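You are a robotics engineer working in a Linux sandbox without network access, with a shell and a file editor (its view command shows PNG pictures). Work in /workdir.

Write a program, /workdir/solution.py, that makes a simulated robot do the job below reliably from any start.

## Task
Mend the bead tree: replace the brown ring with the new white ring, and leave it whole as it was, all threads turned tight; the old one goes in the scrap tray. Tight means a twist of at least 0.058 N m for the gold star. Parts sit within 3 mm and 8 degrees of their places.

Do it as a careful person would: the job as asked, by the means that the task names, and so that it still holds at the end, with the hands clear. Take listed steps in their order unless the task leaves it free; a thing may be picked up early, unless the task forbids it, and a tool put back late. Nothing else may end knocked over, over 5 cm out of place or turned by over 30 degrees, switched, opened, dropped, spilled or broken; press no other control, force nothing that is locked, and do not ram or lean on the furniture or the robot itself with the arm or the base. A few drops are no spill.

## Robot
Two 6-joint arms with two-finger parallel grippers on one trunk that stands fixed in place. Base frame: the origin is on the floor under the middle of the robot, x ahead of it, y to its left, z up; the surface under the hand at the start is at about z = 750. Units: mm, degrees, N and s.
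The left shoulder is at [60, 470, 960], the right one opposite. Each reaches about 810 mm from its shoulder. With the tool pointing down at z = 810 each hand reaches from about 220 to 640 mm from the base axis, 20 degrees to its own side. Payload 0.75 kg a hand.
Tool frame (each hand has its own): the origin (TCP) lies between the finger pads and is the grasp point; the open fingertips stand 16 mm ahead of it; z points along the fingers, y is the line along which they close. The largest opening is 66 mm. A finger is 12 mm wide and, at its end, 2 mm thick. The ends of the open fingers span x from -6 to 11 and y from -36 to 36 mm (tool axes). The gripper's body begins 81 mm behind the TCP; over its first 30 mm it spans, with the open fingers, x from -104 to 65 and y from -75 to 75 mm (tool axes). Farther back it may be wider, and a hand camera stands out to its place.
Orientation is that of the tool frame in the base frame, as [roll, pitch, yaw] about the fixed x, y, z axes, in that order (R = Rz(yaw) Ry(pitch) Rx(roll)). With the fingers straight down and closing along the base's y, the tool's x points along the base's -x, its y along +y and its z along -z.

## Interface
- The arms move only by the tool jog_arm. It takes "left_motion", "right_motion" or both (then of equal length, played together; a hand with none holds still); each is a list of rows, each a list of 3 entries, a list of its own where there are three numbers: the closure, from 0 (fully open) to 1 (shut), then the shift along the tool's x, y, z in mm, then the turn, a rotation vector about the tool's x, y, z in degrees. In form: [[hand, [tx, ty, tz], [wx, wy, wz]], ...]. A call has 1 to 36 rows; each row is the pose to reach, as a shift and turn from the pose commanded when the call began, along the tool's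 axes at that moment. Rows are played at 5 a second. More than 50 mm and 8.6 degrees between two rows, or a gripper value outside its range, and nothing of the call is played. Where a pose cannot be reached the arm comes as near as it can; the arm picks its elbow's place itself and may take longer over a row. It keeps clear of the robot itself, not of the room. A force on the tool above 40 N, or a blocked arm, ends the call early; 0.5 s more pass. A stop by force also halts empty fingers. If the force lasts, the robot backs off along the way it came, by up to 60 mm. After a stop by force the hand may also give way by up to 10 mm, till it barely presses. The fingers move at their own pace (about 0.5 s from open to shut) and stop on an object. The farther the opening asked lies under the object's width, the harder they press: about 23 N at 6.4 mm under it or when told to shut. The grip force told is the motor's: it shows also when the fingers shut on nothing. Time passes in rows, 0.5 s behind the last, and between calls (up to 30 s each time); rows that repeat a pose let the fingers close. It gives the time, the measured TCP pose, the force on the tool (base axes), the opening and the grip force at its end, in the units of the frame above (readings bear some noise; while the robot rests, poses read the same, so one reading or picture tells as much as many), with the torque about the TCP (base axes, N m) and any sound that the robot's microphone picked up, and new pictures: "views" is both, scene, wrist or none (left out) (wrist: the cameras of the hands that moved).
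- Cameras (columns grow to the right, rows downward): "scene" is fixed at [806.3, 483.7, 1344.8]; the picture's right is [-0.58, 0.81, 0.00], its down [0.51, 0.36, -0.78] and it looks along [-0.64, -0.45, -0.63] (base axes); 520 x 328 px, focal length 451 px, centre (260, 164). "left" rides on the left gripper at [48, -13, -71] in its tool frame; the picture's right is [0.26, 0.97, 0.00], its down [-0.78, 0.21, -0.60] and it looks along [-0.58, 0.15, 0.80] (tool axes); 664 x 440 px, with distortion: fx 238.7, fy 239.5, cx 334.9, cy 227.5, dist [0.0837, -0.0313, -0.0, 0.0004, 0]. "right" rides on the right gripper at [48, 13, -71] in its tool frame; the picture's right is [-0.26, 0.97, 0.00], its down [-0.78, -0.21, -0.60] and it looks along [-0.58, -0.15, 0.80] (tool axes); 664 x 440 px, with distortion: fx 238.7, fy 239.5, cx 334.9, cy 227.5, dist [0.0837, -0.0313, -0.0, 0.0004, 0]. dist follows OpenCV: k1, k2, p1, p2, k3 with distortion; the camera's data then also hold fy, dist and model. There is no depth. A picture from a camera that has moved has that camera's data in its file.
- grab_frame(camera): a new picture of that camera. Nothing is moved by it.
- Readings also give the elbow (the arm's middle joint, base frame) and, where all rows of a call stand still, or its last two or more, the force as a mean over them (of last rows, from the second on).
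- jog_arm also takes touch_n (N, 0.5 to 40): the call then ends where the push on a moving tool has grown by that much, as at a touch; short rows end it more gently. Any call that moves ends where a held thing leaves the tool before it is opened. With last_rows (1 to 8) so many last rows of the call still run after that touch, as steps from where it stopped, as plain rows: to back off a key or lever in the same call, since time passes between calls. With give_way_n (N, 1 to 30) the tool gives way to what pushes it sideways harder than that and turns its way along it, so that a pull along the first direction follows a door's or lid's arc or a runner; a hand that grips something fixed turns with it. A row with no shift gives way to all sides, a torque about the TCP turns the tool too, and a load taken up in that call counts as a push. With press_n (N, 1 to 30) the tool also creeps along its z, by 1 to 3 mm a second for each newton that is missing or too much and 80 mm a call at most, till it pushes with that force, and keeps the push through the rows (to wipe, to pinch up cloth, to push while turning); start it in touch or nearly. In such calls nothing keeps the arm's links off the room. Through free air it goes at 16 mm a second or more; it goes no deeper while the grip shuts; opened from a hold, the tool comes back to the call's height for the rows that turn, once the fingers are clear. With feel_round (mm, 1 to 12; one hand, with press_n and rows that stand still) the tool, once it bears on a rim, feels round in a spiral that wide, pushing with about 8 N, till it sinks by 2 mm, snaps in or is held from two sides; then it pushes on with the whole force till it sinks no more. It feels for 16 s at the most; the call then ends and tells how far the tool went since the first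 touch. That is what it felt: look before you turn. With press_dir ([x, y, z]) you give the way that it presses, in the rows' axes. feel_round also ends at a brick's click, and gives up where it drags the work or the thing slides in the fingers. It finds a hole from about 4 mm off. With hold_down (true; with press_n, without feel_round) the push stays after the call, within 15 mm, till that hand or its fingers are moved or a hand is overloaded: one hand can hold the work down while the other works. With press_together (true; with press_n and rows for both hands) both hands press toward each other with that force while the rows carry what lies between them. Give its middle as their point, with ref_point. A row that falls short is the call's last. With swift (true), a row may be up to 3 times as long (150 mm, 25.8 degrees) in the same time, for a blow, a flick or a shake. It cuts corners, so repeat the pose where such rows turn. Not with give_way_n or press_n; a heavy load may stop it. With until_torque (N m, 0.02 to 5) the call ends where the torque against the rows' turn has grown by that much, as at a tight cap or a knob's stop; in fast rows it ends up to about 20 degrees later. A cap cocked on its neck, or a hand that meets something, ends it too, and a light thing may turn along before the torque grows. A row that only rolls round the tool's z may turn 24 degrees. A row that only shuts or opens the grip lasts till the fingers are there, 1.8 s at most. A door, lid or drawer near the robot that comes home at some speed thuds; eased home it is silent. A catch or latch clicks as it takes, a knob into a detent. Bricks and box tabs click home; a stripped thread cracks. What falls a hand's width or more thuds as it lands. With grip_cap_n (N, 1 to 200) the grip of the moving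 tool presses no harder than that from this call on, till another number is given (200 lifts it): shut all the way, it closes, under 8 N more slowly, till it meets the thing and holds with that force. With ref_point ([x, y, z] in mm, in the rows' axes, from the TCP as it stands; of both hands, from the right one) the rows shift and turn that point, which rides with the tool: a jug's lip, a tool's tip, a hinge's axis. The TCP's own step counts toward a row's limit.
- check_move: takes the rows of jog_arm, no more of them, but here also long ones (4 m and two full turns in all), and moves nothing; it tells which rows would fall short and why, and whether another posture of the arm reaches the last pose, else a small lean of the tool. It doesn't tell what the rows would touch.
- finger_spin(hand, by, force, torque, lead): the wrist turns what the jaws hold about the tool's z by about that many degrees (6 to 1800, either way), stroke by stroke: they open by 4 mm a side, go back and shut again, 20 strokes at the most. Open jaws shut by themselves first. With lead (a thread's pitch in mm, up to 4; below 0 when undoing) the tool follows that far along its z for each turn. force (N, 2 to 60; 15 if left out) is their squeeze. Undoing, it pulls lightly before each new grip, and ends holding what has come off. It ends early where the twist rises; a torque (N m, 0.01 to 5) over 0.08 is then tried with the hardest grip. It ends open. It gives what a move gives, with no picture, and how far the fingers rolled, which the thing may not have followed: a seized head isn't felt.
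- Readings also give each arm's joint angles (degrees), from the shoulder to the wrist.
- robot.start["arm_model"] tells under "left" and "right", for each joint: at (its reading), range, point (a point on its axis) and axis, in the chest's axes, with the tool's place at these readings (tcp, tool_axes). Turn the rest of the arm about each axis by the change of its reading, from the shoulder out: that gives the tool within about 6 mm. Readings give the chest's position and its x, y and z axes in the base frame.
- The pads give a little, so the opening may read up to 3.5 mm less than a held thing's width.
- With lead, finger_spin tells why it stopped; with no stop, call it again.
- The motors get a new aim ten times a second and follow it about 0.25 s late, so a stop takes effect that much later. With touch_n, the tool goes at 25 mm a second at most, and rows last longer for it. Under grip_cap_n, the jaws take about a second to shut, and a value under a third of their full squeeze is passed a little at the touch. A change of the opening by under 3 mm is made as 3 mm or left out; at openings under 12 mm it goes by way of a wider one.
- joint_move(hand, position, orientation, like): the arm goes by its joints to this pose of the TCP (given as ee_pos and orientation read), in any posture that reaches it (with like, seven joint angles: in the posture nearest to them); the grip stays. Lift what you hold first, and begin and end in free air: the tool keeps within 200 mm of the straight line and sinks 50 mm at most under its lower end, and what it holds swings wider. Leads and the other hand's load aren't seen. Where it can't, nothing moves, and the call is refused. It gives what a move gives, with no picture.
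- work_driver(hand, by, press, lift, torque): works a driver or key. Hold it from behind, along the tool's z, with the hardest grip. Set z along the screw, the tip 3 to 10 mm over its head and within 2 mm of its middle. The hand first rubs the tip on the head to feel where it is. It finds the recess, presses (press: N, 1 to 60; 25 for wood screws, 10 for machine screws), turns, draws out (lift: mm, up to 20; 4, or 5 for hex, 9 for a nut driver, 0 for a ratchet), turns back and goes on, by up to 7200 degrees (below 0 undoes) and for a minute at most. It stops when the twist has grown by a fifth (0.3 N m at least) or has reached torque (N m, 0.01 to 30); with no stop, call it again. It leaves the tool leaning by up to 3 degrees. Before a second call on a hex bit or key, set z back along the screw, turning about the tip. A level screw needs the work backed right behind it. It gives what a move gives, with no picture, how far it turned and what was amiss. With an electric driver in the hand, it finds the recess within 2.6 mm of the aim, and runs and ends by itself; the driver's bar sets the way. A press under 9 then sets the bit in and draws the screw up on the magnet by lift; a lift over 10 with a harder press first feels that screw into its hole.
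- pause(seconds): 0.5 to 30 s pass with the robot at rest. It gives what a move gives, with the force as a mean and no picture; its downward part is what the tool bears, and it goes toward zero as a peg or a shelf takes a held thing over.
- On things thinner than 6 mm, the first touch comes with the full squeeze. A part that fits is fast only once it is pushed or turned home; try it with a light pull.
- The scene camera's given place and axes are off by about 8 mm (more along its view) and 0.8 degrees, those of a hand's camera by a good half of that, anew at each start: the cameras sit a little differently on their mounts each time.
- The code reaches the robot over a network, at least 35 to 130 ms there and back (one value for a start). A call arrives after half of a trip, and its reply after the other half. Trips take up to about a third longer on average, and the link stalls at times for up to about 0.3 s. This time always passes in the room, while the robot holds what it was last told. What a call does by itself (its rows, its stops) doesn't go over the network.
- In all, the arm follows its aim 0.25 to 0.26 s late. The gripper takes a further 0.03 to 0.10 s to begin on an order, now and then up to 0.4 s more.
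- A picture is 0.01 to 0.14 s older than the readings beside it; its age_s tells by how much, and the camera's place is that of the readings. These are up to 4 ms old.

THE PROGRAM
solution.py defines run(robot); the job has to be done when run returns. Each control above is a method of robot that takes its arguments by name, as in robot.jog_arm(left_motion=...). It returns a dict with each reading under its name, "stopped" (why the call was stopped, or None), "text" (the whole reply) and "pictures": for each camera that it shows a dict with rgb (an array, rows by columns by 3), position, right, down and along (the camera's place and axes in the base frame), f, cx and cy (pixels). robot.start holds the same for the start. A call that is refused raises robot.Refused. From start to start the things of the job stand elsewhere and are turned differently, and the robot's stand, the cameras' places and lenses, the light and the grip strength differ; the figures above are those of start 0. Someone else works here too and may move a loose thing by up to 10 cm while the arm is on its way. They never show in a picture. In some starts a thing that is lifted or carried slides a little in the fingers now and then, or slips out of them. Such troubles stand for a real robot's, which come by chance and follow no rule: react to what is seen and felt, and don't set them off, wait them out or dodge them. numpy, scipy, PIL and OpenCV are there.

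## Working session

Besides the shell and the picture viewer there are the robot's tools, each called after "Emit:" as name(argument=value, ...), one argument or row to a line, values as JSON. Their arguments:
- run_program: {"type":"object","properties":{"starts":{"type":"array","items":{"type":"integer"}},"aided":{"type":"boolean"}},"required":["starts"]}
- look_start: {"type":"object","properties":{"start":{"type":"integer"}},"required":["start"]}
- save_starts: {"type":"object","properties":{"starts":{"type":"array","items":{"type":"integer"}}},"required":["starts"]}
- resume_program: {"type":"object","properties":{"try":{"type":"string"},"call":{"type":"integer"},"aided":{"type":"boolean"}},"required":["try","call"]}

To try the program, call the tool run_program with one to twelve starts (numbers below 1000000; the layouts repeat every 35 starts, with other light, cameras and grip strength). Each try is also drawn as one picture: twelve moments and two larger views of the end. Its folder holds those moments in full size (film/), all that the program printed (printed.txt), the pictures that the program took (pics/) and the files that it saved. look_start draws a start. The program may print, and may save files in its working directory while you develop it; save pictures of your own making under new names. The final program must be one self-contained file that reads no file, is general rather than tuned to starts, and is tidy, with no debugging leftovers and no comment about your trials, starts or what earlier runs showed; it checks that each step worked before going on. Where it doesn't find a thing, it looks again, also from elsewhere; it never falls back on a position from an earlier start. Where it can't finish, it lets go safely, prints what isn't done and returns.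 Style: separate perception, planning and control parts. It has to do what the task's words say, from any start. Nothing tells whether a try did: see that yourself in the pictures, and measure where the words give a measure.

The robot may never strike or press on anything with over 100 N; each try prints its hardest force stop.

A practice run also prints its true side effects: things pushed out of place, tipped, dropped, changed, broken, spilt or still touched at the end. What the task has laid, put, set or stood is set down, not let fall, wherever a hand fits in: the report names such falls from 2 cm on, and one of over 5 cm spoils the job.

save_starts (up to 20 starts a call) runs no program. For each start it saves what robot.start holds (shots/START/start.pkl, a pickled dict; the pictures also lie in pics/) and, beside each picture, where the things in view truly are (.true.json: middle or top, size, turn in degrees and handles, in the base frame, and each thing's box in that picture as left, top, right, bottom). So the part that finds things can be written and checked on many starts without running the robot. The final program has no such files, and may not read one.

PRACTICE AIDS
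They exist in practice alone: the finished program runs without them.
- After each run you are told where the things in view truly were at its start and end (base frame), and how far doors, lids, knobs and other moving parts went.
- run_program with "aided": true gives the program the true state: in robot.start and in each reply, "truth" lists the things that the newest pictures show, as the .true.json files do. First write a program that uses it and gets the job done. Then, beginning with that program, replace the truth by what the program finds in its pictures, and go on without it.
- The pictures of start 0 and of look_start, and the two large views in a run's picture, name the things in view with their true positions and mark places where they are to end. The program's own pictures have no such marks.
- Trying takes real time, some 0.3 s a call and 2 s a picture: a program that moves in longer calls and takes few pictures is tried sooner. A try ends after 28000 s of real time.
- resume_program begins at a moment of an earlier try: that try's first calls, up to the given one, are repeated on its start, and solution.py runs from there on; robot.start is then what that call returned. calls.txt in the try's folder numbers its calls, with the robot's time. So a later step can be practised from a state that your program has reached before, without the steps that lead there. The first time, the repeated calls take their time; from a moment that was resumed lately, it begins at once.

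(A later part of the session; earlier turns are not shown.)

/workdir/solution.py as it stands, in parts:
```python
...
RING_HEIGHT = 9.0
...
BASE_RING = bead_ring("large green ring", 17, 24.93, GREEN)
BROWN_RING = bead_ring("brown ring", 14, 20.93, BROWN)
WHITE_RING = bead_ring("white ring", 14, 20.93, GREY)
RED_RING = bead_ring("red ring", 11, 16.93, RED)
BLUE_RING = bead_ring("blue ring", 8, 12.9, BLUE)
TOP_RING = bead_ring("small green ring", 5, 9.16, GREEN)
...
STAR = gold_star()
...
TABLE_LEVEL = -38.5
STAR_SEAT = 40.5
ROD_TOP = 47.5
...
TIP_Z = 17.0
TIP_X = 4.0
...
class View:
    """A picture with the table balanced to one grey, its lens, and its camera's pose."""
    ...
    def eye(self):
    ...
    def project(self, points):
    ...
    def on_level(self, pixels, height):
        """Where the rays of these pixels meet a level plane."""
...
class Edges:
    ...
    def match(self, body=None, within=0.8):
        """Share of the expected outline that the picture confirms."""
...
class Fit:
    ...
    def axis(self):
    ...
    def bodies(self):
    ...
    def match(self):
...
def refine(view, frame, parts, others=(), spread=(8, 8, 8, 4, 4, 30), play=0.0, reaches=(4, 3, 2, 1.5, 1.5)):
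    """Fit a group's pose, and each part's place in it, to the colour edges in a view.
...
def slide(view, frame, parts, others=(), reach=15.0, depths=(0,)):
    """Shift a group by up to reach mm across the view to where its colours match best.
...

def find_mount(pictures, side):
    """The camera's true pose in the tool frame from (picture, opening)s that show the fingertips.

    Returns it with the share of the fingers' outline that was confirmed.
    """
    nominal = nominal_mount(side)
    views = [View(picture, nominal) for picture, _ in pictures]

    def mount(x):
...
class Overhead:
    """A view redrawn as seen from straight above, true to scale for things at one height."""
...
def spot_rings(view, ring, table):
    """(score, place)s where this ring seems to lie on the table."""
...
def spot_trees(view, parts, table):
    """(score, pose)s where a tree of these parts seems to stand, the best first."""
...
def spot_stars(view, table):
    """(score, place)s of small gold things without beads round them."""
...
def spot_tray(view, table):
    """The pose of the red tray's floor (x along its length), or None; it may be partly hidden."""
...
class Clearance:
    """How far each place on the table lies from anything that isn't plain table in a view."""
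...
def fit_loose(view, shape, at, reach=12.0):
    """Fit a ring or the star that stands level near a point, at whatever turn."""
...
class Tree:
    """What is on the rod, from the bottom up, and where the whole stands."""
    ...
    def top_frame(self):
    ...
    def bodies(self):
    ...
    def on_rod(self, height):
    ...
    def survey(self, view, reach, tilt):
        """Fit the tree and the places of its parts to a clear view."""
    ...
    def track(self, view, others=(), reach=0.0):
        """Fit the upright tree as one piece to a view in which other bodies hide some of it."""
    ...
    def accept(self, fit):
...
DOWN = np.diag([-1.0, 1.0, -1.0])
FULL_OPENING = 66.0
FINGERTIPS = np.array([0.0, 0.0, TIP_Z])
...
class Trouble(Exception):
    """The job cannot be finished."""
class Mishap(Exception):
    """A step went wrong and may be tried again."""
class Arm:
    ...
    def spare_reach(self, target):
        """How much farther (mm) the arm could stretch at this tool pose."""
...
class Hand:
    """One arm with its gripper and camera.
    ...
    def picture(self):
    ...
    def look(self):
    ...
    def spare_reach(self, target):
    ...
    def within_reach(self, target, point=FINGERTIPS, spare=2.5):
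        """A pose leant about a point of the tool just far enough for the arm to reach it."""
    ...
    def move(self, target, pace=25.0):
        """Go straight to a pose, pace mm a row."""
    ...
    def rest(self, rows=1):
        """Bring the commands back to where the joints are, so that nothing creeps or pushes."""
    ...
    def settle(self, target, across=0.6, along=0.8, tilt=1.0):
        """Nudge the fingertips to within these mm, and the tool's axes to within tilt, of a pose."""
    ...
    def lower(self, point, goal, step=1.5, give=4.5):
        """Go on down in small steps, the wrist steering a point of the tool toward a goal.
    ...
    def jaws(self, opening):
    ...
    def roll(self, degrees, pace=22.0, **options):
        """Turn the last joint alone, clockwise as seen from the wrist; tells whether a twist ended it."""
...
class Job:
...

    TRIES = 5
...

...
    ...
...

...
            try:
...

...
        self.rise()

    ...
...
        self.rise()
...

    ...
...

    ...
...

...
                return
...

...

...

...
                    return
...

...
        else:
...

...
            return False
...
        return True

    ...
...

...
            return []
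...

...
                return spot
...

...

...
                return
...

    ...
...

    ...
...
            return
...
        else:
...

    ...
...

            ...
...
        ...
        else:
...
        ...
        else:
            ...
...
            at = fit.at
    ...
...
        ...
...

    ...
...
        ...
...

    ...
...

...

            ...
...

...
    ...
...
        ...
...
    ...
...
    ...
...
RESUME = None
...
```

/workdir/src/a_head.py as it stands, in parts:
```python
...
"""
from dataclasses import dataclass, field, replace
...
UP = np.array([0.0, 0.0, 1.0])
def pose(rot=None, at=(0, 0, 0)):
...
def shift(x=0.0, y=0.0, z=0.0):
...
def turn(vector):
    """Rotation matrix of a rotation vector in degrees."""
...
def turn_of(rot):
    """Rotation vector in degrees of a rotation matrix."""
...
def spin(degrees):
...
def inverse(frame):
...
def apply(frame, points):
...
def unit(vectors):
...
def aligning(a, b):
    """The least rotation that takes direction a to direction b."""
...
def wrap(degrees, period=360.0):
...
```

```bash
cd /workdir; cat > src/e_plan.py <<'E'
# ---------------------------------------------------------------------------
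# Planning
# ---------------------------------------------------------------------------

TABLE_HEIGHT = 750.0
TRAVEL_HEIGHT = 145.0       # of the TCP over the table: clear of the whole tree
OVERVIEW_HEIGHT = 250.0
RING_GRIP = np.array([2.5, 0.0, TIP_Z - 2.5])       # where a held ring's middle lies in the tool
STAR_GRIP = np.array([0.0, 0.0, TIP_Z + 15.0])      # where the held star's foot lies


def down(at, yaw=0.0, point=(0, 0, 0)):
    """The tool pointing straight down, with this point of it at a place."""
    return pose(turn([0, 0, yaw]) @ DOWN, at) @ shift(*-np.asarray(point, float))


def heading_of(frame):
    return float(np.degrees(np.arctan2(-frame[0, 1], frame[1, 1])))


def underside(shape):
    return np.array([0.0, 0.0, 0.0 if shape is STAR else -RING_HEIGHT / 2])


def placing(held, point, at, yaw=0.0):
    """The tool pose that holds a part (pose held in the tool) level, with a point of it at a place."""
    rot = turn([0, 0, yaw]) @ DOWN
    rot = aligning(rot @ held[:3, 2], UP) @ rot
    return pose(rot, at - rot @ apply(held, point))


def pulled_in(hand, target, spare=25.0):
    """A pose brought toward the shoulder until the arm reaches it without leaning."""
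    inward = shift(*5 * unit((hand.arm.shoulder - target[:3, 3]) * [1, 1, 0]))
    for _ in range(120):
        if hand.spare_reach(target) >= spare:
            break
        target = inward @ target
    return target


def overview_pose(hand, place, table):
    """A pose from which the hand's camera sees the table round a place."""
    return pulled_in(hand, down([max(place[0] - 10, 250.0), place[1], table + OVERVIEW_HEIGHT]))


def parking_spot(hand, clearance, tree, table):
    """The bare place nearest to the tree that has room for the fingers and is easy to reach."""
    places = Overhead.GRID[::2, ::2].reshape(-1, 2)
    away = np.linalg.norm(places - tree.at[:2], axis=1)
    stretch = np.linalg.norm(places - hand.arm.shoulder[:2], axis=1)
    room = clearance.at(places)
    usable = (away > 110) & (stretch > 260) & (stretch < hand.arm.span - 40) & (room > 42)
    if not usable.any():
        return None
    cost = away + 8 * np.maximum(60 - room, 0)
    return np.r_[places[usable][cost[usable].argmin()], table]


def fits_wrist(hand, at, yaw):
    """Whether the last joint can take this yaw over a place, with some play left."""
    toward = np.asarray(at)[:2] - hand.arm.shoulder[:2]
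    return abs(wrap(yaw - np.degrees(np.arctan2(toward[1], toward[0])))) < hand.ROLL_LIMIT - 15


def clear_of_tree(tool, tree):
    """How far the camera and the gripper's body stay from the tree's axis, or above its top."""
    body = [[x, y, -81] for x in (-104, -60, -20, 20, 65) for y in (-75, -35, 0, 35, 75)]
    camera = [[x, y, -55] for x in (30, 50, 70) for y in (-35, 0, 35)]
    points = apply(tool, body + camera) - tree.at
    top = STAR_SEAT + 33 if tree.top is STAR else ROD_TOP
    return float(np.maximum(np.linalg.norm(points[:, :2], axis=1) - 20, 3 * (points[:, 2] - top)).min())


def ring_grip_yaw(hand, clearance, tree, ring, at):
    """The yaw at which open fingers best fit round a ring on the table."""
    def cost(yaw):
        upright = down(at, yaw, RING_GRIP)
        tool = hand.within_reach(upright, RING_GRIP, 8.0)
        tips = [[TIP_X, side * (ring.width / 2 + out), TIP_Z] for side in (1, -1) for out in (12, 22)]
        crowding = max(18 - clearance.at(apply(tool, tips)).min(), 0) + max(25 - clear_of_tree(tool, tree), 0)
        return 10 * crowding + 400 * abs(tool[2, 1]) + 0.2 * abs(yaw)

    return min((yaw for yaw in range(-180, 180, 10) if fits_wrist(hand, at, yaw)), key=cost)


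def flat_grip_yaw(hand, at, heading, tree):
    """Of the two yaws that close the fingers along the same line, the one that suits better."""
    def cost(yaw):
        return 10 * max(25 - clear_of_tree(hand.within_reach(down(at, yaw, FINGERTIPS)), tree), 0) + 0.2 * abs(yaw)

    return min((yaw for yaw in (wrap(heading), wrap(heading + 180)) if fits_wrist(hand, at, yaw)), key=cost)


E
cat > src/f_job.py <<'E'
# ---------------------------------------------------------------------------
# The job
# ---------------------------------------------------------------------------

class Job:
    """Takes the tree apart down to the brown ring and builds it up again, with one hand."""

    TRIES = 5
    STAR_OPENING = 40.0
    SEARCH = [(0, 0), (0, 0), (1.3, 0), (-1.3, 0), (0, 1.3), (0, -1.3),
              (2.3, 1), (-2.3, -1), (-1, 2.3), (1, -2.3), (2, -1.7), (-2, 1.7)]

    def __init__(self, robot):
        self.robot = robot
        self.hands = [Hand(robot, side) for side in ("left", "right")]
        self.hand = self.hands[0]
        self.table = TABLE_HEIGHT
        self.tree = Tree(np.eye(4))
        self.places = {}        # where loose things were last seen
        self.load = None        # (shape, pose in the tool) of what the fingers hold

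    def steps(self):
        """The job as (what it achieves, action)s."""
        upper = (TOP_RING, BLUE_RING, RED_RING)
        return ([("finding the tree", self.prepare)]
                + [(f"taking off the {part.name}", partial(self.set_aside, part)) for part in (STAR, *upper)]
                + [("putting the brown ring in the scrap tray", self.scrap)]
                + [(f"putting on the {ring.name}", partial(self.put_on, ring)) for ring in (WHITE_RING, *upper[::-1])]
                + [("screwing the gold star on tight", self.crown)])

    def attempt(self, action):
        for _ in range(self.TRIES):
            try:
                return action()
            except (Mishap, self.robot.Refused) as mishap:
                print(f"Trying again: {mishap}")
                self.recover()
        raise Trouble("it went wrong too often")

    def recover(self):
        """Find out whether the load is still held, and get the hand up into free air."""
        hand = self.hand
        hand.rest(2)
        if self.load and hand.opening < self.load[0].width - 4:
            self.places[self.load[0]] = hand.pose[:3, 3]
            self.load = None
        if not self.load and hand.closure == 1:
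            hand.jaws(hand.opening + 14)
        self.rise()

    # --- getting about -----------------------------------------------------

    def rise(self):
        lift = self.table + TRAVEL_HEIGHT - self.hand.pose[2, 3]
        if lift > 8:
            self.hand.move(shift(z=lift) @ self.hand.pose, 12.0)

    def travel(self, target):
        """Go up, across and down to a pose."""
        self.rise()
        lift = self.table + TRAVEL_HEIGHT - target[2, 3]
        if lift > 8:
            self.hand.move(shift(z=lift) @ target)
        self.hand.move(target, 12.0 if lift > 8 else 25.0)

    def withdraw(self, hand):
        hand.move(down([320.0, 0.8 * hand.arm.shoulder[1], self.table + 290]))

    def scene_view(self):
        return View(self.robot.grab_frame(camera="scene")["pictures"]["scene"])

    def overview(self, place):
        self.travel(overview_pose(self.hand, place, self.table))
        return self.hand.look()

    def overviews(self, near, spot):
        """Views round a place, then round the places that spot finds from the scene camera, then all over."""
        for offset in ((0, 0), (-70, 0), (70, 0)):
            yield self.overview(near[:2] + offset)
        self.withdraw(self.hand)
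        for place in spot(self.scene_view()):
            yield self.overview(place)
        for offset in ((0, 150), (0, -150), (-110, 150), (-110, -150), (110, 150), (110, -150), (-50, 320), (-50, -320)):
            yield self.overview(self.tree.at[:2] + offset)

    # --- finding things ----------------------------------------------------

    def prepare(self):
        """Choose the hand that reaches the tree best, and get to know its camera."""
        for hand in self.hands:
            self.withdraw(hand)
        views = [self.scene_view()] + [View(hand.picture()) for hand in self.hands]
        views += [View(picture) for picture in self.robot.start["pictures"].values()]
        sightings = [found for view in views for found in spot_trees(view, self.tree.model, self.table)]
        self.tree.frame = max(sightings, key=lambda found: found[0])[1] if sightings else shift(400, 0, self.table)
        self.hand = max(self.hands, key=lambda hand: hand.spare_reach(down(self.tree.at)))
        self.calibrate()
        self.find_tree()
        rings = spot_rings(views[0], WHITE_RING, self.table)
        self.places[WHITE_RING] = rings[0][1] if rings else self.tree.at
        self.tray = spot_tray(views[0], self.table)

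    def calibrate(self):
        hand = self.hand
        for offset in ((-120, 140), (-120, -140), (-60, 220), (-160, 0)):
            self.travel(pulled_in(hand, down(self.tree.at + [*offset, 170])))
            pictures = []
            for opening in (FULL_OPENING, 33.0):
                hand.jaws(opening)
                pictures.append((hand.picture(), hand.opening))
            hand.mount, quality = find_mount(pictures, hand.side)
            hand.jaws(FULL_OPENING)
            if quality > 0.75:
                return
        raise Trouble("the fingertips are not clear in the hand's camera")

    def find_tree(self):
        """Search for the tree and measure it."""
        tree = self.tree

        def spot(view):
            return [frame[:2, 3] for _, frame in spot_trees(view, tree.model, self.table)]

        for view in self.overviews(tree.at, spot):
            for place in spot(view)[:2]:
                tree.frame = shift(*place, self.table - TABLE_LEVEL) @ pose(tree.frame[:3, :3])
                self.travel(pulled_in(self.hand, down([place[0] - 10, place[1], self.table + TRAVEL_HEIGHT + 15]), 5))
                if self.survey_tree(40.0, 8.0) and self.look_at_tree():
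                    return
        raise Trouble("the tree is not to be found")

    def look_at_tree(self):
        """Measure the tree from where its rod or star shows well."""
        high = self.tree.top is STAR
        target = down(self.tree.at + ([-15, 0, 103] if high else [-32, 0, 75]))
        if np.linalg.norm(self.hand.pose[:2, 3] - self.tree.at[:2]) > 50:
            self.travel(target)
        else:
            self.hand.move(shift(z=max(target[2, 3] - self.hand.pose[2, 3], 0)) @ self.hand.pose, 10.0)
            self.hand.move(target, 15.0)
        self.hand.rest()
        return self.survey_tree(14.0, 1.5)

    def survey_tree(self, reach, tilt):
        """Measure the tree from here; as it stands upright, this also shows how the hand leans."""
        hand, tree = self.hand, self.tree
        fit = tree.survey(hand.look(), reach, tilt)
        if fit.match < 0.5:
            return False
        in_tool = inverse(hand.pose) @ fit.frame
        hand.lean = aligning(fit.axis, UP) @ hand.lean
        fit.frame = hand.pose @ in_tool
        tree.accept(fit)
        self.table = tree.at[2] + TABLE_LEVEL
        self.sight = fit
        return True

    def check_tree(self):
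        if not self.look_at_tree():
            self.find_tree()

    def track_tree(self, reach=0.0):
        """Measure the tree and the load in one picture."""
        view = self.hand.look()
        fit = self.tree.track(view, self.measure_load(view, self.tree.bodies), reach)
        if fit.match < 0.4:
            raise Mishap("the tree is not where it was")
        self.tree.frame = fit.frame

    def measure_load(self, view, others=()):
        """Bring the load's pose in the tool up to date; returns it as a list of bodies."""
        if not self.load:
            return []
        shape, held = self.load
        parts, frame = [(shape, np.eye(4))], self.hand.pose @ held
        fit = refine(view, frame, parts, others, (1.5, 1.5, 1.5, 2, 2, 5), reaches=(3, 2, 1.5))
        if fit.match < 0.6:
            frame, _ = slide(view, frame, parts, others, 10.0, (-4, 0, 4))
            fit = max(fit, refine(view, frame, parts, others, (4, 4, 4, 10, 10, 15)), key=lambda f: f.match)
        if fit.match < 0.35:
            raise Mishap(f"the {shape.name} is not seen in the fingers")
        self.load = shape, inverse(self.hand.pose) @ fit.frame
        return fit.bodies

    def free_spot(self):
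        tree, toward = self.tree, np.sign(self.hand.arm.shoulder[1])
        for offset in ((-75, 170), (-75, 290), (20, 170), (-75, -170)):
            view = self.overview(tree.at[:2] + np.multiply(offset, [1, toward]))
            spot = parking_spot(self.hand, Clearance(view, self.table), tree, self.table)
            if spot is not None:
                return spot
        raise Trouble("there is no room on the table")

    def find_tray(self):
        def spot(view):
            tray = spot_tray(view, self.table)
            return [] if tray is None else [tray[:2, 3]]

        for view in self.overviews(self.tree.at if self.tray is None else self.tray[:3, 3], spot):
            self.tray = spot_tray(view, self.table)
            if self.tray is not None:
                return
        raise Trouble("the scrap tray is not to be found")

    # --- picking up and setting down ---------------------------------------

    def grip(self, shape, frame):
        """Shut the fingers on a part that lies between them."""
        hand = self.hand
        hand.jaws(0)
        if not shape.width - 3.5 < hand.opening < shape.width + 2.5:
            raise Mishap(f"the fingers missed the {shape.name}")
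        held = inverse(hand.pose) @ frame
        held[1, 3] = 0
        self.load = shape, held

    def release(self):
        self.hand.jaws(self.opening_for(self.load[0]))
        self.load = None

    def opening_for(self, shape):
        return self.STAR_OPENING if shape is STAR else min(shape.width + 14, FULL_OPENING)

    def pick_up(self, shape):
        """Get a part into the fingers, wherever it is."""
        if self.load:
            return
        if self.tree.top is shape:
            self.unscrew() if shape is STAR else self.lift_off(shape)
        else:
            self.lift_from_table(shape)

    def lift_off(self, ring):
        hand, tree = self.hand, self.tree
        self.check_tree()
        hand.jaws(self.opening_for(ring))
        hand.move(down(tree.on_rod(ROD_TOP + 12), 0, RING_GRIP), 12.0)
        self.track_tree(8.0)
        hand.move(down(tree.top_frame[:3, 3], 0, RING_GRIP), 6.0)
        self.track_tree()
        hand.settle(down(tree.top_frame[:3, 3], 0, RING_GRIP), across=1.0)
        self.grip(ring, tree.top_frame)
        tree.parts.pop()
        hand.move(shift(z=tree.on_rod(ROD_TOP + 14)[2] - apply(hand.pose, RING_GRIP)[2]) @ hand.pose, 4.0)

    def lift_from_table(self, shape):
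        hand = self.hand
        point = STAR_GRIP if shape is STAR else RING_GRIP

        def spot(view):
            found = spot_stars(view, self.table) if shape is STAR else spot_rings(view, shape, self.table)
            return [place for _, place in found if np.linalg.norm(place - self.tree.at[:2]) > 40]

        for view in self.overviews(self.places[shape], spot):
            fits = [fit_loose(view, shape, [*place, self.table - underside(shape)[2]]) for place in spot(view)]
            fit = max(fits, key=lambda f: f.match, default=None)
            if fit and fit.match > 0.55:
                break
        else:
            raise Trouble(f"the {shape.name} is not to be found")
        at = view.on_level(view.project(fit.at), self.table - underside(shape)[2])[0]
        self.places[shape] = at
        if shape is STAR:
            yaw = flat_grip_yaw(hand, at, heading_of(fit.frame), self.tree)
        else:
            clearance = Clearance(view, self.table, at[:2], shape.width / 2 + 9)
            yaw = ring_grip_yaw(hand, clearance, self.tree, shape, at)
        hand.jaws(self.opening_for(shape))
        self.travel(hand.within_reach(down(at, yaw, point), point, 8.0) @ shift(z=-50))
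        for reach, back in ((25.0, 22.0), (6.0, 0.0), (3.0, 0.0)):
            fit = fit_loose(hand.look(), shape, at, reach)
            if fit.match < 0.55:
                raise Mishap(f"the {shape.name} is not where it was")
            at = fit.at
            if shape is STAR:
                yaw += wrap(heading_of(fit.frame) - yaw, 180)
            target = hand.within_reach(down(at, yaw, point), point, 8.0) @ shift(z=-back)
            hand.move(target, 6.0) if reach > 3 else hand.settle(target, across=0.6 if shape is STAR else 1.0)
        self.grip(shape, fit.frame)
        hand.move(shift(z=15) @ hand.pose, 4.0)
        self.measure_load(hand.look())

    def set_down(self, spot, yaw=0.0):
        """Lower the load until the surface at a spot bears it, and let go."""
        hand = self.hand
        shape, held = self.load
        point = apply(held, underside(shape))
        target = hand.within_reach(placing(held, underside(shape), spot, yaw), point, 8.0)
        sag = shape.width / 2 * np.linalg.norm((target @ held)[:2, 2])
        self.travel(shift(z=sag + 30) @ target)
        self.measure_load(hand.look())
        hand.move(shift(z=sag + 8) @ target, 6.0)
        if hand.lower(point, spot - [0, 0, 14], 2.5) or apply(hand.pose, point)[2] > spot[2] + sag + 9:
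            raise Mishap(f"the {shape.name} finds no level place")
        self.places[shape] = spot
        self.release()
        hand.move(hand.pose @ shift(z=-25), 6.0)

    def set_aside(self, shape):
        spot = self.free_spot()
        self.pick_up(shape)
        self.set_down(spot, wrap(heading_of(self.hand.pose), 180) if shape is STAR else 0.0)

    def scrap(self):
        hand = self.hand
        self.find_tray()
        self.pick_up(BROWN_RING)
        self.travel(pulled_in(hand, down([self.tray[0, 3] + 25, self.tray[1, 3], self.table + TRAVEL_HEIGHT + 20]), 5))
        self.tray = spot_tray(hand.look(), self.table)
        if self.tray is None:
            raise Mishap("the scrap tray is not where it was")
        spot = self.tray[:3, 3]
        self.set_down(spot, flat_grip_yaw(hand, spot, heading_of(self.tray) + 90, self.tree))

    # --- the rod -----------------------------------------------------------

    def thread_on(self, depth):
        """Bring the load's hole over the rod and lower it until the rod is this deep in it."""
        hand, tree = self.hand, self.tree
        bottom = underside(self.load[0])

        def hover(height):
            return placing(self.load[1], bottom, tree.on_rod(ROD_TOP + height))

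        def sink(offset, height, step):
            return hand.lower(apply(self.load[1], bottom), tree.on_rod(ROD_TOP + height) + [*offset, 0], step)

        self.travel(hover(20))
        self.track_tree(15.0)
        for offset in self.SEARCH:
            hand.move(shift(*offset) @ hover(8), 4.0)
            self.track_tree()
            sink(offset, 2.5, 1.3)
            self.track_tree()
            sink(offset, -depth - 2, 1.5)
            self.track_tree()
            if self.load_height() < ROD_TOP - depth:
                return
            hand.move(shift(z=16) @ hand.pose, 4.0)
        raise Mishap("the hole does not find the rod")

    def load_height(self):
        """Height of the load's underside on the tree."""
        shape, held = self.load
        return apply(inverse(self.tree.frame) @ self.hand.pose @ held, underside(shape))[2]

    def put_on(self, ring):
        hand, tree = self.hand, self.tree
        self.check_tree()
        self.pick_up(ring)
        self.thread_on(3.5)
        seat = RING_HEIGHT * (len(tree.parts) - 0.5)
        point = apply(self.load[1], underside(ring))
        hand.lower(point, tree.on_rod(seat - 1), 3.0)
        self.track_tree()
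        if self.load_height() > seat + 4:
            raise Mishap(f"the {ring.name} sticks on the rod")
        spun = heading_of(inverse(tree.frame) @ hand.pose @ self.load[1])
        self.release()
        tree.parts.append((ring, shift(z=seat + RING_HEIGHT / 2) @ spin(spun)))
        self.check_tree()

    # --- the star ----------------------------------------------------------

    def star_grip(self, yaw):
        return down(self.tree.top_frame[:3, 3], yaw, STAR_GRIP)

    def centre_on_star(self):
        """Measure the star between the open fingers and centre the hand on it."""
        hand, tree = self.hand, self.tree
        play = [(0.2, 0.2, 0.7, 10) if shape is STAR else (0, 0, 0, 3) for shape, _ in tree.model]
        fit = refine(hand.look(), tree.frame, tree.model, (), (4, 4, 1.5, 0.5, 0.5, 5), play)
        if fit.match < 0.4:
            raise Mishap("the tree is not where it was")
        tree.accept(fit)
        yaw = heading_of(hand.pose)
        hand.settle(self.star_grip(yaw + wrap(heading_of(tree.top_frame) - yaw, 180)), along=1.0, tilt=1.5)

    def reach_for_star(self, sense):
        """Put the open fingers round the star on the tree, with room to turn it this way."""
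        hand, tree = self.hand, self.tree
        self.check_tree()
        hand.jaws(self.STAR_OPENING)
        hand.move(down(tree.at + [0, 0, 103]), 12.0)
        ahead = wrap(heading_of(tree.top_frame) - heading_of(hand.pose), 180)
        options = [a for a in (ahead - 180, ahead, ahead + 180) if abs(hand.roll_angle + a) < hand.ROLL_LIMIT]
        hand.roll(-max(options, key=lambda a: sense * a))
        self.survey_tree(8.0, 1.5)
        yaw = heading_of(hand.pose)
        hand.move(shift(z=8) @ self.star_grip(yaw), 6.0)
        self.centre_on_star()

    def unscrew(self):
        hand, tree = self.hand, self.tree
        self.reach_for_star(-1)
        for stroke in range(14):
            hand.jaws(0)
            angle = min(180, hand.ROLL_LIMIT - hand.roll_angle)
            hand.roll(-angle)
            tree.parts[-1] = STAR, shift(z=0.37 * (stroke < 12)) @ tree.parts[-1][1] @ spin(angle)
            if stroke == 13:
                break
            hand.jaws(self.STAR_OPENING)
            hand.roll(180)
            self.centre_on_star()
        self.grip(STAR, tree.top_frame)
        tree.parts.pop()
        hand.move(shift(z=14) @ hand.pose, 3.0)
        self.track_tree()

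    def crown(self):
        self.check_tree()
        self.pick_up(STAR)
        self.thread_on(1.0)


def run(robot):
    job = Job(robot)
    for name, action in job.steps():
        job.attempt(action)
E
sed -i 's/^from dataclasses import dataclass, field, replace/from dataclasses import dataclass, field, replace\nfrom functools import partial/' src/a_head.py
cat > dev/wrap.py <<'E'

# ---- development wrapper ----
import pickle, functools, traceback, time as _time
np.set_printoptions(precision=2, suppress=True, linewidth=200)
LOG = []; STACK = []; JOB = [None]; CALLS = [0]
NAMES = {'large green ring': 'large green bead ring', 'red ring': 'red bead ring', 'blue ring': 'blue bead ring', 'small green ring': 'small green bead ring'}
def _tr(rep, *names):
    out = []
    for n in names:
        for t in rep.get('truth') or []:
            if t['name'] == NAMES.get(n, n) and 'centre' in t: out.append('%s %s y%.0f t%.0f' % (n[:7], np.array(t['centre']).astype(int).tolist(), t['yaw'], t['tilt'])); break
    return ' | '.join(out)
def say(*a):
    h = JOB[0].hand; print('%4d %4.0f' % (CALLS[0], h.reply['time_s']), ' ' * len(STACK), *a)
class Spy:
    def __init__(self, robot): self._r = robot; self.start = robot.start; self.Refused = robot.Refused
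    def __getattr__(self, n):
        f = getattr(self._r, n)
        def g(**k):
            r = f(**k); CALLS[0] += 1
            if r.get('stopped'): say('STOP', r['stopped'][:150])
            odd = [x for x in r if 'reach' in x or 'sound' in x or 'heard' in x]
            if odd: say('NOTE', [(x[:60], str(r[x])[:80]) for x in odd])
            if n == 'grab_frame' and JOB[0]:
                j = JOB[0]; h = j.hand; p = dict(r['pictures'][k['camera']]); p['rgb'] = cv2.imencode('.png', p['rgb'])[1]
                LOG.append(dict(tag='/'.join(STACK), call=CALLS[0], cam=k['camera'], pic=p, pose=h.pose, mount=h.mount, opening=h.opening, truth=r.get('truth'), state=state(j)))
            return r
        return g
def state(j):
    h = j.hand
    return dict(side=h.side, mount=h.mount.tolist(), lean=h.lean.tolist(), closure=h.closure, lead=h.lead.tolist(), table=float(j.table), frame=j.tree.frame.tolist(),
                parts=[(s.name, p.tolist()) for s, p in j.tree.parts], places={s.name: np.array(p).tolist() for s, p in j.places.items()},
                load=j.load and (j.load[0].name, j.load[1].tolist()), extra={k: (v.tolist() if isinstance(v, np.ndarray) else v) for k, v in vars(j).items() if k in ('tray', 'home', 'tight')})
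SHAPES = {s.name: s for s in (BASE_RING, BROWN_RING, WHITE_RING, RED_RING, BLUE_RING, TOP_RING, STAR)}
def restore(j, s):
    j.hand = h = [x for x in j.hands if x.side == s['side']][0]
    h.mount, h.lean, h.closure, h.lead, j.table, j.tree.frame = np.array(s['mount']), np.array(s['lean']), s['closure'], np.array(s['lead']), s['table'], np.array(s['frame'])
    j.tree.parts = [(SHAPES[n], np.array(p)) for n, p in s['parts']]; j.places = {SHAPES[n]: np.array(p) for n, p in s['places'].items()}
    j.load = s['load'] and (SHAPES[s['load'][0]], np.array(s['load'][1]))
    for k, v in s['extra'].items(): setattr(j, k, np.array(v) if isinstance(v, list) else v)
def trace(cls, name, after=None):
    f = getattr(cls, name)
    @functools.wraps(f)
    def g(self, *a, **k):
        label = name + ''.join(':' + x.name for x in a if isinstance(x, Shape))
        if after is None: say(label)
        STACK.append(label)
        try: r = f(self, *a, **k)
        finally: STACK.pop()
        if after: after(self, r, *a)
        return r
    setattr(cls, name, g)
def _rel(j):
    if not j.load: return ''
    s, held = j.load; p = apply(j.hand.pose @ held, underside(s)) - j.tree.on_rod(ROD_TOP)
    return 'rel %s held %s %s' % (p, held[:3, 3], np.degrees(held[:2, 2]))
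for n in ('prepare', 'find_tree', 'set_aside', 'scrap', 'put_on', 'crown', 'lift_from_table', 'lift_off', 'unscrew', 'thread_on', 'set_down', 'recover', 'find_tray', 'screw_down', 'stand_up'):
    if hasattr(Job, n): trace(Job, n)
trace(Job, 'calibrate', lambda j, r: say('mount', j.hand.side, j.hand.mount[:3, 3]))
trace(Job, 'survey_tree', lambda j, r, *a: say('survey', r, j.tree.at, 'lean', turn_of(j.hand.lean), 'off', np.array([p[:2, 3] for _, p in j.tree.parts]).ravel(), _tr(j.hand.reply, 'black marble plinth')))
trace(Job, 'track_tree', lambda j, r, *a: say('track', j.tree.at, _rel(j)))
trace(Job, 'free_spot', lambda j, r: say('spot', r))
trace(Job, 'grip', lambda j, r, s, f: say('grip', j.hand.opening, j.load[1][:3, 3], _tr(j.hand.reply, s.name)))
trace(Job, 'release', lambda j, r: say('released at', j.hand.pose[:3, 3], 'table %.1f' % j.table))
trace(Job, 'centre_on_star', lambda j, r: say('star', j.tree.parts[-1][1][:3, 3], 'tree', j.tree.at, 'hd %.0f' % heading_of(j.tree.frame), 'q6 %.0f' % j.hand.roll_angle, _tr(j.hand.reply, 'gold star', 'black marble plinth')))
def _fits(owner, name):
    f = getattr(owner, name) if owner else globals()[name]
    def g(*a, **k):
        r = f(*a, **k); LOG[-1].setdefault('fits', []).append((name, r.frame, [(s.name, p) for s, p in r.parts], r.edges.points, r.edges.found & (abs(r.edges.offset) < .8)))
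        say('  ~', name, r.parts[0][0].name if name == 'fit_loose' else '', '%.2f' % r.match, r.at, np.degrees(r.axis[:2]), ' '.join('%.1f' % r.edges.match(i) for i in range(len(r.parts))) if owner else ''); return r
    setattr(owner, name, g) if owner else globals().__setitem__(name, g)
_fits(Tree, 'survey'); _fits(Tree, 'track'); _fits(None, 'fit_loose')
_init = Job.__init__
def _job_init(self, robot):
    if RESUME: robot.start.update(RESUME['model'])
    _init(self, robot); JOB[0] = self
    if RESUME: restore(self, RESUME['state']); CALLS[0] = RESUME['call']
Job.__init__ = _job_init
_steps = Job.steps
Job.steps = lambda self: _steps(self)[RESUME['step']:] if RESUME else _steps(self)
_run = run
def run(robot):
    try: (EXPERIMENT or _run)(Spy(robot))
    except Exception: traceback.print_exc(limit=-3)
    finally:
        pickle.dump(dict(log=LOG, model={k: robot.start[k] for k in ('arm_model', 'chest position')}), open('log.pkl', 'wb'))
        print('\n' * 3 + '-' * 1500)
E
cat > dev/build.py <<'E'
"""build.py [final] | [run call step [experiment.py]]"""
import sys,glob,pickle
src=''.join(open(f).read().rstrip('\n')+'\n\n\n' for f in sorted(glob.glob('/workdir/src/[a-y]_*.py'))).rstrip('\n')+'\n'
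a=sys.argv[1:]
if a!=['final']:
    res=None; exp='EXPERIMENT = None\n'
    if len(a)>=3:
        L=pickle.load(open(f'/workdir/runs/{a[0]}/log.pkl','rb')); e=[x for x in L['log'] if x['call']==int(a[1])][0]
        res=dict(model=L['model'],state=e['state'],call=e['call'],step=int(a[2]))
    if len(a) in (1,4): exp=open('/workdir/dev/'+a[-1]).read()
    src+='RESUME = %r\n'%res+open('/workdir/dev/wrap.py').read()+exp
compile(src,'solution.py','exec'); open('/workdir/solution.py','w').write(src)
E
python3 dev/build.py; python3 -c "
import solution" && echo ok; python3 -m pyflakes solution.py 2>&1 | head
```

```text
ok
python3.13: No module named pyflakes
```

Emit:
run_program(
  starts=[1,15],
  aided=true,
)

```text
start 1: the program ran to its end; ended at 635 s after 618 calls; force stops 0; side effects: tree star is still touched; picture: runs/014_start1/film.png
truly, at the start (base frame, mm): large green bead ring middle [390.0, 70.0, 788.0], turned -90.0 degrees; white ring middle [250.0, 236.0, 754.0], turned 118.0 degrees; red bead ring middle [390.0, 70.0, 806.0], turned -90.0 degrees; blue bead ring middle [390.0, 70.0, 815.0], turned -90.0 degrees; small green bead ring middle [390.0, 70.0, 824.0], turned -90.0 degrees; gold star middle [390.0, 70.0, 845.0], turned -90.0 degrees; brown ring middle [390.0, 70.0, 797.0], turned -90.0 degrees; scrap tray top [310.0, -80.0, 754.0], turned -90.0 degrees; tare key middle [494.0, 309.0, 768.0], slid to -0.0 (shut 0.0, open 2.0); scrap tray middle [310.0, -80.0, 760.0], turned -90.0 degrees; black marble plinth middle [390.0, 70.0, 793.0], turned -90.0 degrees; steel weighing cup middle [560.0, 225.0, 770.0], turned -90.0 degrees; bead sorting dish middle [520.0, 120.0, 763.0], turned -90.0 degrees; gram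 scale middle [548.0, 350.0, 761.0], turned -90.0 degrees; bead spoon middle [485.0, -20.0, 757.0], turned -85.0 degrees; big-eye needle middle [634.0, -67.0, 860.0], turned -120.0 degrees
truly, at the end (base frame, mm): large green bead ring middle [382.0, 90.0, 788.0], turned -87.0 degrees; white ring middle [382.0, 89.0, 797.0], turned 119.0 degrees; red bead ring middle [382.0, 89.0, 806.0], turned -83.0 degrees; blue bead ring middle [383.0, 89.0, 815.0], turned -93.0 degrees; small green bead ring middle [383.0, 89.0, 824.0], turned -79.0 degrees; gold star middle [382.0, 89.0, 850.0], turned 180.0 degrees; brown ring middle [309.0, -81.0, 758.0], turned -87.0 degrees; scrap tray top [310.0, -79.0, 754.0], turned -90.0 degrees; black marble plinth middle [382.0, 89.0, 793.0], turned -88.0 degrees; bead sorting dish middle [520.0, 120.0, 763.0], turned -90.0 degrees; bead spoon middle [485.0, -20.0, 757.0], turned -85.0 degrees; scrap tray middle [310.0, -79.0, 760.0], turned -90.0 degrees; steel weighing cup middle [560.0, 225.0, 770.0], turned -90.0 degrees; tare key middle [494.0, 309.0, 768.0], slid to -0.0 (shut 0.0, open 2.0); big-eye needle middle [634.0, -67.0, 860.0], turned -120.0 degrees; pearl stringing needle middle [642.0, -61.0, 831.0], turned -120.0 degrees
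truly, parts that move: tare key slides from 0 (shut) to 2 (open) mm: -0 at the start, -0 to -0 on the way, -0 at the end; zip bag with fine gold chain mouth turns from -60 (shut) to 60 (open) degrees: -0 at the start, -0 to -0 on the way, -0 at the end
d [ 0.74 -1.14 30.95] [-1.32  2.24]
 599  622       ~ track  0.77 [382.45  93.78 784.15] [-0. -0.] 0.8 0.6 0.7 0.9 0.9 0.0
 599  622    track [382.45  93.78 784.15] rel [-1.03  1.37  2.14] held [ 0.52 -0.31 31.02] [-0.85  0.4 ]
 605  626       ~ track  0.61 [385.57  94.05 783.63] [-0. -0.] 0.8 0.6 0.7 0.4 0.2 0.0
 605  626    track [385.57  94.05 783.63] rel [-2.35 -0.7  -0.11] held [ 0.47 -0.57 31.57] [-1.05  1.25]
 608  629       ~ track  0.59 [385.18  94.68 783.04] [-0. -0.] 0.7 0.5 0.7 0.4 0.5 0.0
 608  629    track [385.18  94.68 783.04] rel [ 1.29 -0.54  7.97] held [ 0.16 -0.42 31.88] [-0.99  1.03]
 612  631       ~ track  0.61 [384.79  94.54 783.44] [-0. -0.] 0.8 0.6 0.7 0.5 0.4 0.0
 612  631    track [384.79  94.54 783.44] rel [-0.48  0.49  2.22] held [ 0.19 -0.78 32.14] [-1.38  1.85]
 618  635       ~ track  0.54 [385.6   95.59 784.1 ] [-0. -0.] 0.8 0.6 0.6 0.3 0.1 0.0
 618  635    track [385.6   95.59 784.1 ] rel [-1.48 -0.89 -1.11] held [ 0.62 -0.41 32.61] [-1.46  1.15]



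------------------------------------------------------------------------------------------------------------------------------------------------------------------------------------------------------------------------------------------------------------------------------------------------------------------------------------------------------------------------------------------------------------------------------------------------------------------------------------------------------------------------------------------------------------------------------------------------------------------------------------------------------------------------------------------------------------------------------------------------------------------------------------------------------------------------------------------------------------------------------------------------------------------------------------------------------------------------------------------------------------------------------------------------------------------------------------------------------------------------------------------------------------------------------------------------------------------------------------------------------------------------------------------------------------------------------------------------------------------------------------------------------------------------------------------------------------------------------------------------------------------------------------------------------------

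start 15: the program ran to its end; ended at 502 s after 454 calls; force stops 6, the hardest at 40 N; side effects: tree worn is still touched; picture: runs/014_start15/film.png
truly, at the start (base frame, mm): large green bead ring middle [440.0, 20.0, 788.0], turned -90.0 degrees; white ring middle [371.0, 129.0, 754.0], turned 152.0 degrees; red bead ring middle [440.0, 20.0, 806.0], turned -90.0 degrees; blue bead ring middle [440.0, 20.0, 815.0], turned -90.0 degrees; small green bead ring middle [440.0, 20.0, 824.0], turned -90.0 degrees; gold star middle [440.0, 20.0, 845.0], turned -90.0 degrees; brown ring middle [440.0, 20.0, 797.0], turned -90.0 degrees; scrap tray top [360.0, -130.0, 754.0], turned -90.0 degrees; scrap tray middle [360.0, -130.0, 760.0], turned -90.0 degrees; black marble plinth middle [440.0, 20.0, 793.0], turned -90.0 degrees; bead spoon middle [535.0, -70.0, 757.0], turned -85.0 degrees; tare key middle [544.0, 259.0, 768.0], slid to -0.0 (shut 0.0, open 2.0); big-eye needle middle [684.0, -117.0, 860.0], turned -120.0 degrees; bead sorting dish middle [570.0, 70.0, 763.0], turned -90.0 degrees; zip bag with fine gold chain middle [589.0, -308.0, 751.0], turned -90.0 degrees; steel weighing cup middle [610.0, 175.0, 770.0], turned -90.0 degrees
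truly, at the end (base frame, mm): large green bead ring middle [439.0, 25.0, 788.0], turned -34.0 degrees; white ring middle [371.0, 129.0, 754.0], turned 152.0 degrees; blue bead ring middle [324.0, 221.0, 754.0], turned -36.0 degrees; small green bead ring middle [399.0, 204.0, 754.0], turned -37.0 degrees; brown ring middle [343.0, -124.0, 888.0], turned -28.0 degrees; scrap tray top [360.0, -130.0, 754.0], turned -90.0 degrees; scrap tray middle [360.0, -130.0, 760.0], turned -90.0 degrees; black marble plinth middle [438.0, 25.0, 793.0], turned -34.0 degrees; bead spoon middle [535.0, -70.0, 757.0], turned -85.0 degrees; bead sorting dish middle [570.0, 70.0, 763.0], turned -90.0 degrees; big-eye needle middle [684.0, -117.0, 860.0], turned -120.0 degrees; zip bag with silver chain middle [647.0, -173.0, 752.0], turned -90.0 degrees; zip bag with fine gold chain middle [589.0, -308.0, 751.0], turned -90.0 degrees; pearl stringing needle middle [692.0, -111.0, 831.0], turned -120.0 degrees; big zip bag with gold chain middle [650.0, -242.0, 759.0], turned -90.0 degrees; zip bag with fine gold chain mouth middle [633.0, -306.0, 751.0], turned to -0.0 degrees (shut -60.0, open 60.0)
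truly, parts that move: tare key slides from 0 (shut) to 2 (open) mm: -0 at the start, -0 to -0 on the way, -0 at the end; zip bag with fine gold chain mouth turns from -60 (shut) to 60 (open) degrees: -0 at the start, -0 to -0 on the way, -0 at the end
^^^^^^^^^^^^^^^^^^^^^^^^^^^^^^^^^^^^^^^^^^^^^^^
  File "solution.py", line 866, in play
    raise Mishap(stopped)
<run_path>.Mishap: stopped in row 5 (left hand): the force on the tool passed its limit at 40 N (the readings are from after the stop); the commanded pose is now the measured one

During handling of the above exception, another exception occurred:

Traceback (most recent call last):
  File "solution.py", line 916, in rest
    self.command([self.angles] * rows)
    ~~~~~~~~~~~~^^^^^^^^^^^^^^^^^^^^^^
  File "solution.py", line 873, in command
    self.play([[self.closure, step[:3, 3].tolist(), turn_of(step).tolist()] for step in steps])
    ~~~~~~~~~^^^^^^^^^^^^^^^^^^^^^^^^^^^^^^^^^^^^^^^^^^^^^^^^^^^^^^^^^^^^^^^^^^^^^^^^^^^^^^^^^^
  File "solution.py", line 866, in play
    raise Mishap(stopped)
<run_path>.Mishap: stopped in row 1 (left hand): the force on the tool passed its limit at 40 N (the readings are from after the stop); the commanded pose is now the measured one



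------------------------------------------------------------------------------------------------------------------------------------------------------------------------------------------------------------------------------------------------------------------------------------------------------------------------------------------------------------------------------------------------------------------------------------------------------------------------------------------------------------------------------------------------------------------------------------------------------------------------------------------------------------------------------------------------------------------------------------------------------------------------------------------------------------------------------------------------------------------------------------------------------------------------------------------------------------------------------------------------------------------------------------------------------------------------------------------------------------------------------------------------------------------------------------------------------------------------------------------------------------------------------------------------------------------------------------------------------------------------------------------------------------------------------------------------------------------------------------------------------------------------------------------------------------
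```

```bash
cd /workdir; sed -i "s/print('\\\\n' \* 3 + '-' \* 1500)/print(' ' * 1500)/" dev/wrap.py; tail -3 dev/wrap.py; grep -v '~' runs/014_start1/printed.txt | cut -c1-190 | sed 's/  */ /g' | awk 'NR<=42 || /put_on|thread_on|crown|Trying|track|grip|STOP/' | head -120
```

```text
    finally:
        pickle.dump(dict(log=LOG, model={k: robot.start[k] for k in ('arm_model', 'chest position')}), open('log.pkl', 'wb'))
        print(' ' * 1500)
 0 0 prepare
 11 13 mount left [ 47.95 -10.96 -70.25]
 11 13 find_tree
 15 17 survey True [391.79 75.39 782.87] lean [-1.81 -0.79 0. ] off [-0.15 0.04 -0.52 -0.11 0.12 0.04 0.04 -0.01 0.2 -0.09 0.11 0.05] black m [390, 70, 793] y-90 t0
 19 20 survey True [392.82 76.1 783.58] lean [-1.58 -1.31 -0.01] off [ 0.17 0.17 -0.34 0.04 0.26 0.06 0.08 0.06 0.24 -0.03 -0.15 -0.11] black m [390, 70, 793] y-90 t0
 19 20 set_aside:gold star
 21 24 spot [312. 172. 745.08]
 21 24 unscrew
 24 27 survey True [392.75 75.98 783.91] lean [-1.57 -1.34 -0.01] off [ 0.14 0.16 -0.39 -0.02 0.26 0.13 0.04 0.03 0.18 -0.02 -0.08 -0.1 ] black m [390, 70, 793] y-90 t0
 28 32 survey True [392.72 76.47 783.7 ] lean [-1.02 -1.37 -0.02] off [ 0.08 0.28 -0.01 0.48 0.08 -0.2 0.01 -0.14 -0.01 -0.3 -0.05 -0.04] black m [390, 70, 793] y-90 t0
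 37 39 star [-0.16 0.11 41.45] tree [392.8 76.27 783.94] hd -0 q6 -40 gold st [390, 70, 845] y-90 t0 | black m [390, 70, 793] y-90 t0
 54 56 star [-0.27 0.2 41.89] tree [392.35 77.12 783.69] hd 2 q6 -42 gold st [389, 71, 846] y89 t0 | black m [389, 71, 793] y-88 t0
 68 70 star [-0.61 0.26 42.25] tree [393.6 78.06 783.95] hd 3 q6 -44 gold st [391, 72, 846] y-93 t0 | black m [391, 72, 793] y-87 t0
 85 86 star [-0.67 0.27 42.77] tree [392.62 79.72 784.01] hd 3 q6 -45 gold st [390, 73, 846] y86 t0 | black m [390, 73, 793] y-87 t0
 93 96 star [ 0.24 0.39 43.46] tree [391.14 82.65 784.18] hd 4 q6 -47 gold st [388, 76, 847] y-96 t0 | black m [388, 76, 793] y-86 t0
 103 107 star [ 0.5 0.49 43.78] tree [390.09 84.74 784.28] hd 4 q6 -49 gold st [388, 79, 847] y82 t0 | black m [388, 79, 793] y-86 t0
 109 115 star [ 0.22 0.64 44.22] tree [389.26 84.9 783.68] hd 5 q6 -49 gold st [387, 79, 847] y-99 t0 | black m [387, 79, 793] y-85 t0
 120 128 star [ 0.04 0.62 44.74] tree [389.23 84.84 784.04] hd 4 q6 -50 gold st [386, 79, 848] y81 t0 | black m [386, 79, 793] y-85 t0
 127 137 star [ 0. 0.84 45.18] tree [389.06 84.9 783.86] hd 4 q6 -51 gold st [386, 79, 848] y-100 t0 | black m [386, 79, 793] y-85 t0
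 135 147 star [-0.3 0.85 45.7 ] tree [388.78 85.26 784.04] hd 4 q6 -52 gold st [386, 79, 848] y79 t0 | black m [386, 79, 793] y-86 t0
 146 159 star [ 0.15 0.94 46.23] tree [387.7 86.37 783.98] hd 4 q6 -54 gold st [385, 80, 849] y-102 t0 | black m [385, 80, 793] y-86 t0
 153 169 star [ 0.71 0.84 47.03] tree [384.97 88.06 783.81] hd 3 q6 -55 gold st [383, 82, 849] y76 t0 | black m [383, 82, 793] y-87 t0
 161 178 star [ 0.12 0.98 47.65] tree [385.02 88.9 783.79] hd 2 q6 -56 gold st [382, 83, 849] y-105 t0 | black m [382, 83, 793] y-87 t0
 174 192 star [ 0.17 1.21 47.48] tree [384.74 89.31 783.96] hd 2 q6 -57 gold st [382, 83, 850] y74 t0 | black m [382, 83, 793] y-87 t0
 177 197 grip 5.5 [-1.36 0. 32.66] gold st [382, 85, 850] y-107 t1
 179 199 track [383.26 91.71 784.27] rel [-0.69 0.93 9.01] held [-0.24 -0.15 33.32] [-1.43 0.18]
 179 199 set_down
 190 211 released at [313.2 170.2 778.1] table 745.2
 191 213 set_aside:small green ring
 194 218 spot [336. 240. 745.2]
 194 218 lift_off:small green ring
 198 223 survey True [383.96 91.82 783.73] lean [-1.8 -0.94 -0. ] off [ 0.07 0.06 -0.22 0.03 0.47 0.17 0.16 0.07 0.05 -0.09] black m [381, 86, 793] y-87 t0
 201 226 track [383.23 91.06 783.97] 
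 203 228 track [383.47 91.44 784.65] 
 205 230 grip 24.8 [ 2.29 0. 14.56] small g [381, 86, 825] y-89 t0
 206 232 set_down
 217 245 released at [339.5 240.4 765.9] table 745.2
 218 246 set_aside:blue ring
 221 251 spot [400. 280. 745.23]
 221 251 lift_off:blue ring
 225 256 survey True [384.75 91.34 783.34] lean [-1.77 -0.7 -0. ] off [ 0.08 -0.09 -0.18 -0.11 0.55 -0.07 0.18 0.57] black m [381, 85, 793] y-87 t0
 228 259 track [383.32 90.83 784.05] 
 230 261 track [383.93 91.28 784.72] 
 234 265 grip 32.2 [ 1.83 0. 14.27] blue ri [381, 86, 816] y-88 t0
 257 294 track [383.56 92.36 784.04] 
 259 297 track [383.39 92.75 784.94] 
 261 299 grip 40.3 [ 3.66 0. 14.13] red rin [381, 87, 807] y-88 t0
 283 330 track [383.44 92.67 784.16] 
 285 333 track [383.3 93.19 785.24] 
 291 338 grip 48.1 [ 2.17 0. 15.07] brown r [381, 88, 798] y-88 t0
 305 356 put_on:white ring
 324 380 grip 47.7 [ 3.09 0. 14.77] white r [250, 235, 755] y119 t0
 326 381 thread_on
 330 387 track [382.37 93.48 783.86] rel [ 2.62 0.94 18.9 ] held [ 2.97 0.25 14.49] [1.02 0.05]
 332 389 track [382.53 93.56 783.67] rel [ 1.64 -0.64 7.98] held [ 3.14 0.22 14.32] [1.28 0.06]
 340 394 track [382.83 93.53 783.79] rel [ 0.48 -0.99 4.23] held [ 3.15 0.21 14.31] [ 1.24 -0.02]
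 344 397 track [382.74 93.89 784.03] rel [-0.32 -0.25 4.11] held [ 3.08 0.22 14.42] [ 1.3 -0.25]
 347 400 track [382.66 93.64 783.8 ] rel [-1.31 -2.13 8.02] held [ 3.12 0.22 14.36] [ 1.24 -0.11]
 353 404 track [382.86 93.52 783.73] rel [0.59 0.78 2.19] held [ 3.07 0.22 14.45] [ 1.42 -0.28]
 358 407 track [382.82 93.63 784.02] rel [-0.12 -0.08 -5.65] held [ 3.08 0.2 14.42] [ 1.25 -0.54]
 374 418 track [383.43 94.14 785.01] rel [ -0.34 -0.53 -42.83] held [ 3.32 0.16 14. ] [ 0.69 -0.61]
 379 424 put_on:red ring
 397 442 grip 40.0 [ 0.57 0. 14.76] red rin [306, 303, 755] y-87 t0
 399 444 thread_on
 403 450 track [383.06 93.5 784.26] rel [ 1.92 1.23 19.68] held [ 1.96 0.33 14.46] [0.05 0.01]
 405 452 track [382.94 93.71 784.51] rel [ 1.43 -0.31 8. ] held [ 1.92 0.33 14.48] [ 0.08 -0.04]
 410 455 track [382.91 93.69 784.39] rel [-0.89 0.74 1.88] held [ 2.11 0.28 14.24] [-0.27 0.02]
 416 459 track [382.8 93.78 784.44] rel [ 0.2 -0.41 -6.56] held [ 2.05 0.31 14.32] [-0.11 -0.13]
 429 468 track [382.83 93.88 784.93] rel [ 0.44 -0.14 -34.25] held [ 2.05 0.32 14.32] [-0.36 -0.09]
 434 473 put_on:blue ring
 462 499 grip 32.2 [ 2.63 0. 15.16] blue ri [397, 271, 755] y-90 t0
 464 500 thread_on
 468 507 track [382.94 93.76 783.47] rel [ 3.31 1.69 21.07] held [ 2.63 0.32 14.55] [-0.37 0.38]
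 470 509 track [383.25 94.03 783.73] rel [3.16 0.86 8.56] held [ 2.67 0.3 14.47] [-0.44 0.47]
 475 512 track [382.89 93.71 784.16] rel [-0.53 -1.05 1.35] held [ 2.8 0.27 14.29] [-0.68 0.51]
 483 517 track [383.02 93.81 784.16] rel [-0.51 0.11 -6.72] held [ 2.75 0.29 14.37] [-0.61 0.43]
 494 525 track [382.83 93.86 784.5 ] rel [ 0.7 -0.2 -24.86] held [ 2.82 0.28 14.15] [-0.7 0.54]
 499 530 put_on:small green ring
 527 556 grip 24.8 [ 2.29 0. 16.49] small g [335, 234, 755] y-89 t0
 529 558 thread_on
 533 564 track [382.25 93.68 783.84] rel [ 0.83 -0.17 20.89] held [ 3.16 0.4 15.13] [-1.43 0.37]
 535 565 track [382.18 93.96 784.1 ] rel [ 0.38 -0.19 8.05] held [ 3.26 0.37 14.98] [-1.76 0.76]
 541 569 track [382.48 93.65 784.07] rel [-0.32 -0.17 2.49] held [ 3.38 0.33 14.76] [-1.92 0.79]
 548 574 track [382.48 93.9 784.34] rel [ 0.22 -0.42 -5.45] held [ 3.43 0.34 14.72] [-2.03 1.06]
 558 581 track [382.42 93.64 784.22] rel [ 0.38 -0.24 -16.18] held [ 3.41 0.33 14.56] [-3.12 1.3 ]
 563 586 crown
 588 611 grip 5.5 [-1.5 0. 32.85] gold st [313, 165, 767] y-106 t0
 590 612 thread_on
 593 618 track [382.44 93.56 783.51] rel [ 1.02 1.56 19.77] held [-0.88 -0.44 32.41] [0.25 1.23]
 595 620 track [382.37 93.53 784.64] rel [-0.82 -1.18 7.1 ] held [ 0.74 -1.14 30.95] [-1.32 2.24]
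 599 622 track [382.45 93.78 784.15] rel [-1.03 1.37 2.14] held [ 0.52 -0.31 31.02] [-0.85 0.4 ]
 605 626 track [385.57 94.05 783.63] rel [-2.35 -0.7 -0.11] held [ 0.47 -0.57 31.57] [-1.05 1.25]
 608 629 track [385.18 94.68 783.04] rel [ 1.29 -0.54 7.97] held [ 0.16 -0.42 31.88] [-0.99 1.03]
 612 631 track [384.79 94.54 783.44] rel [-0.48 0.49 2.22] held [ 0.19 -0.78 32.14] [-1.38 1.85]
 618 635 track [385.6 95.59 784.1 ] rel [-1.48 -0.89 -1.11] held [ 0.62 -0.41 32.61] [-1.46 1.15]
```

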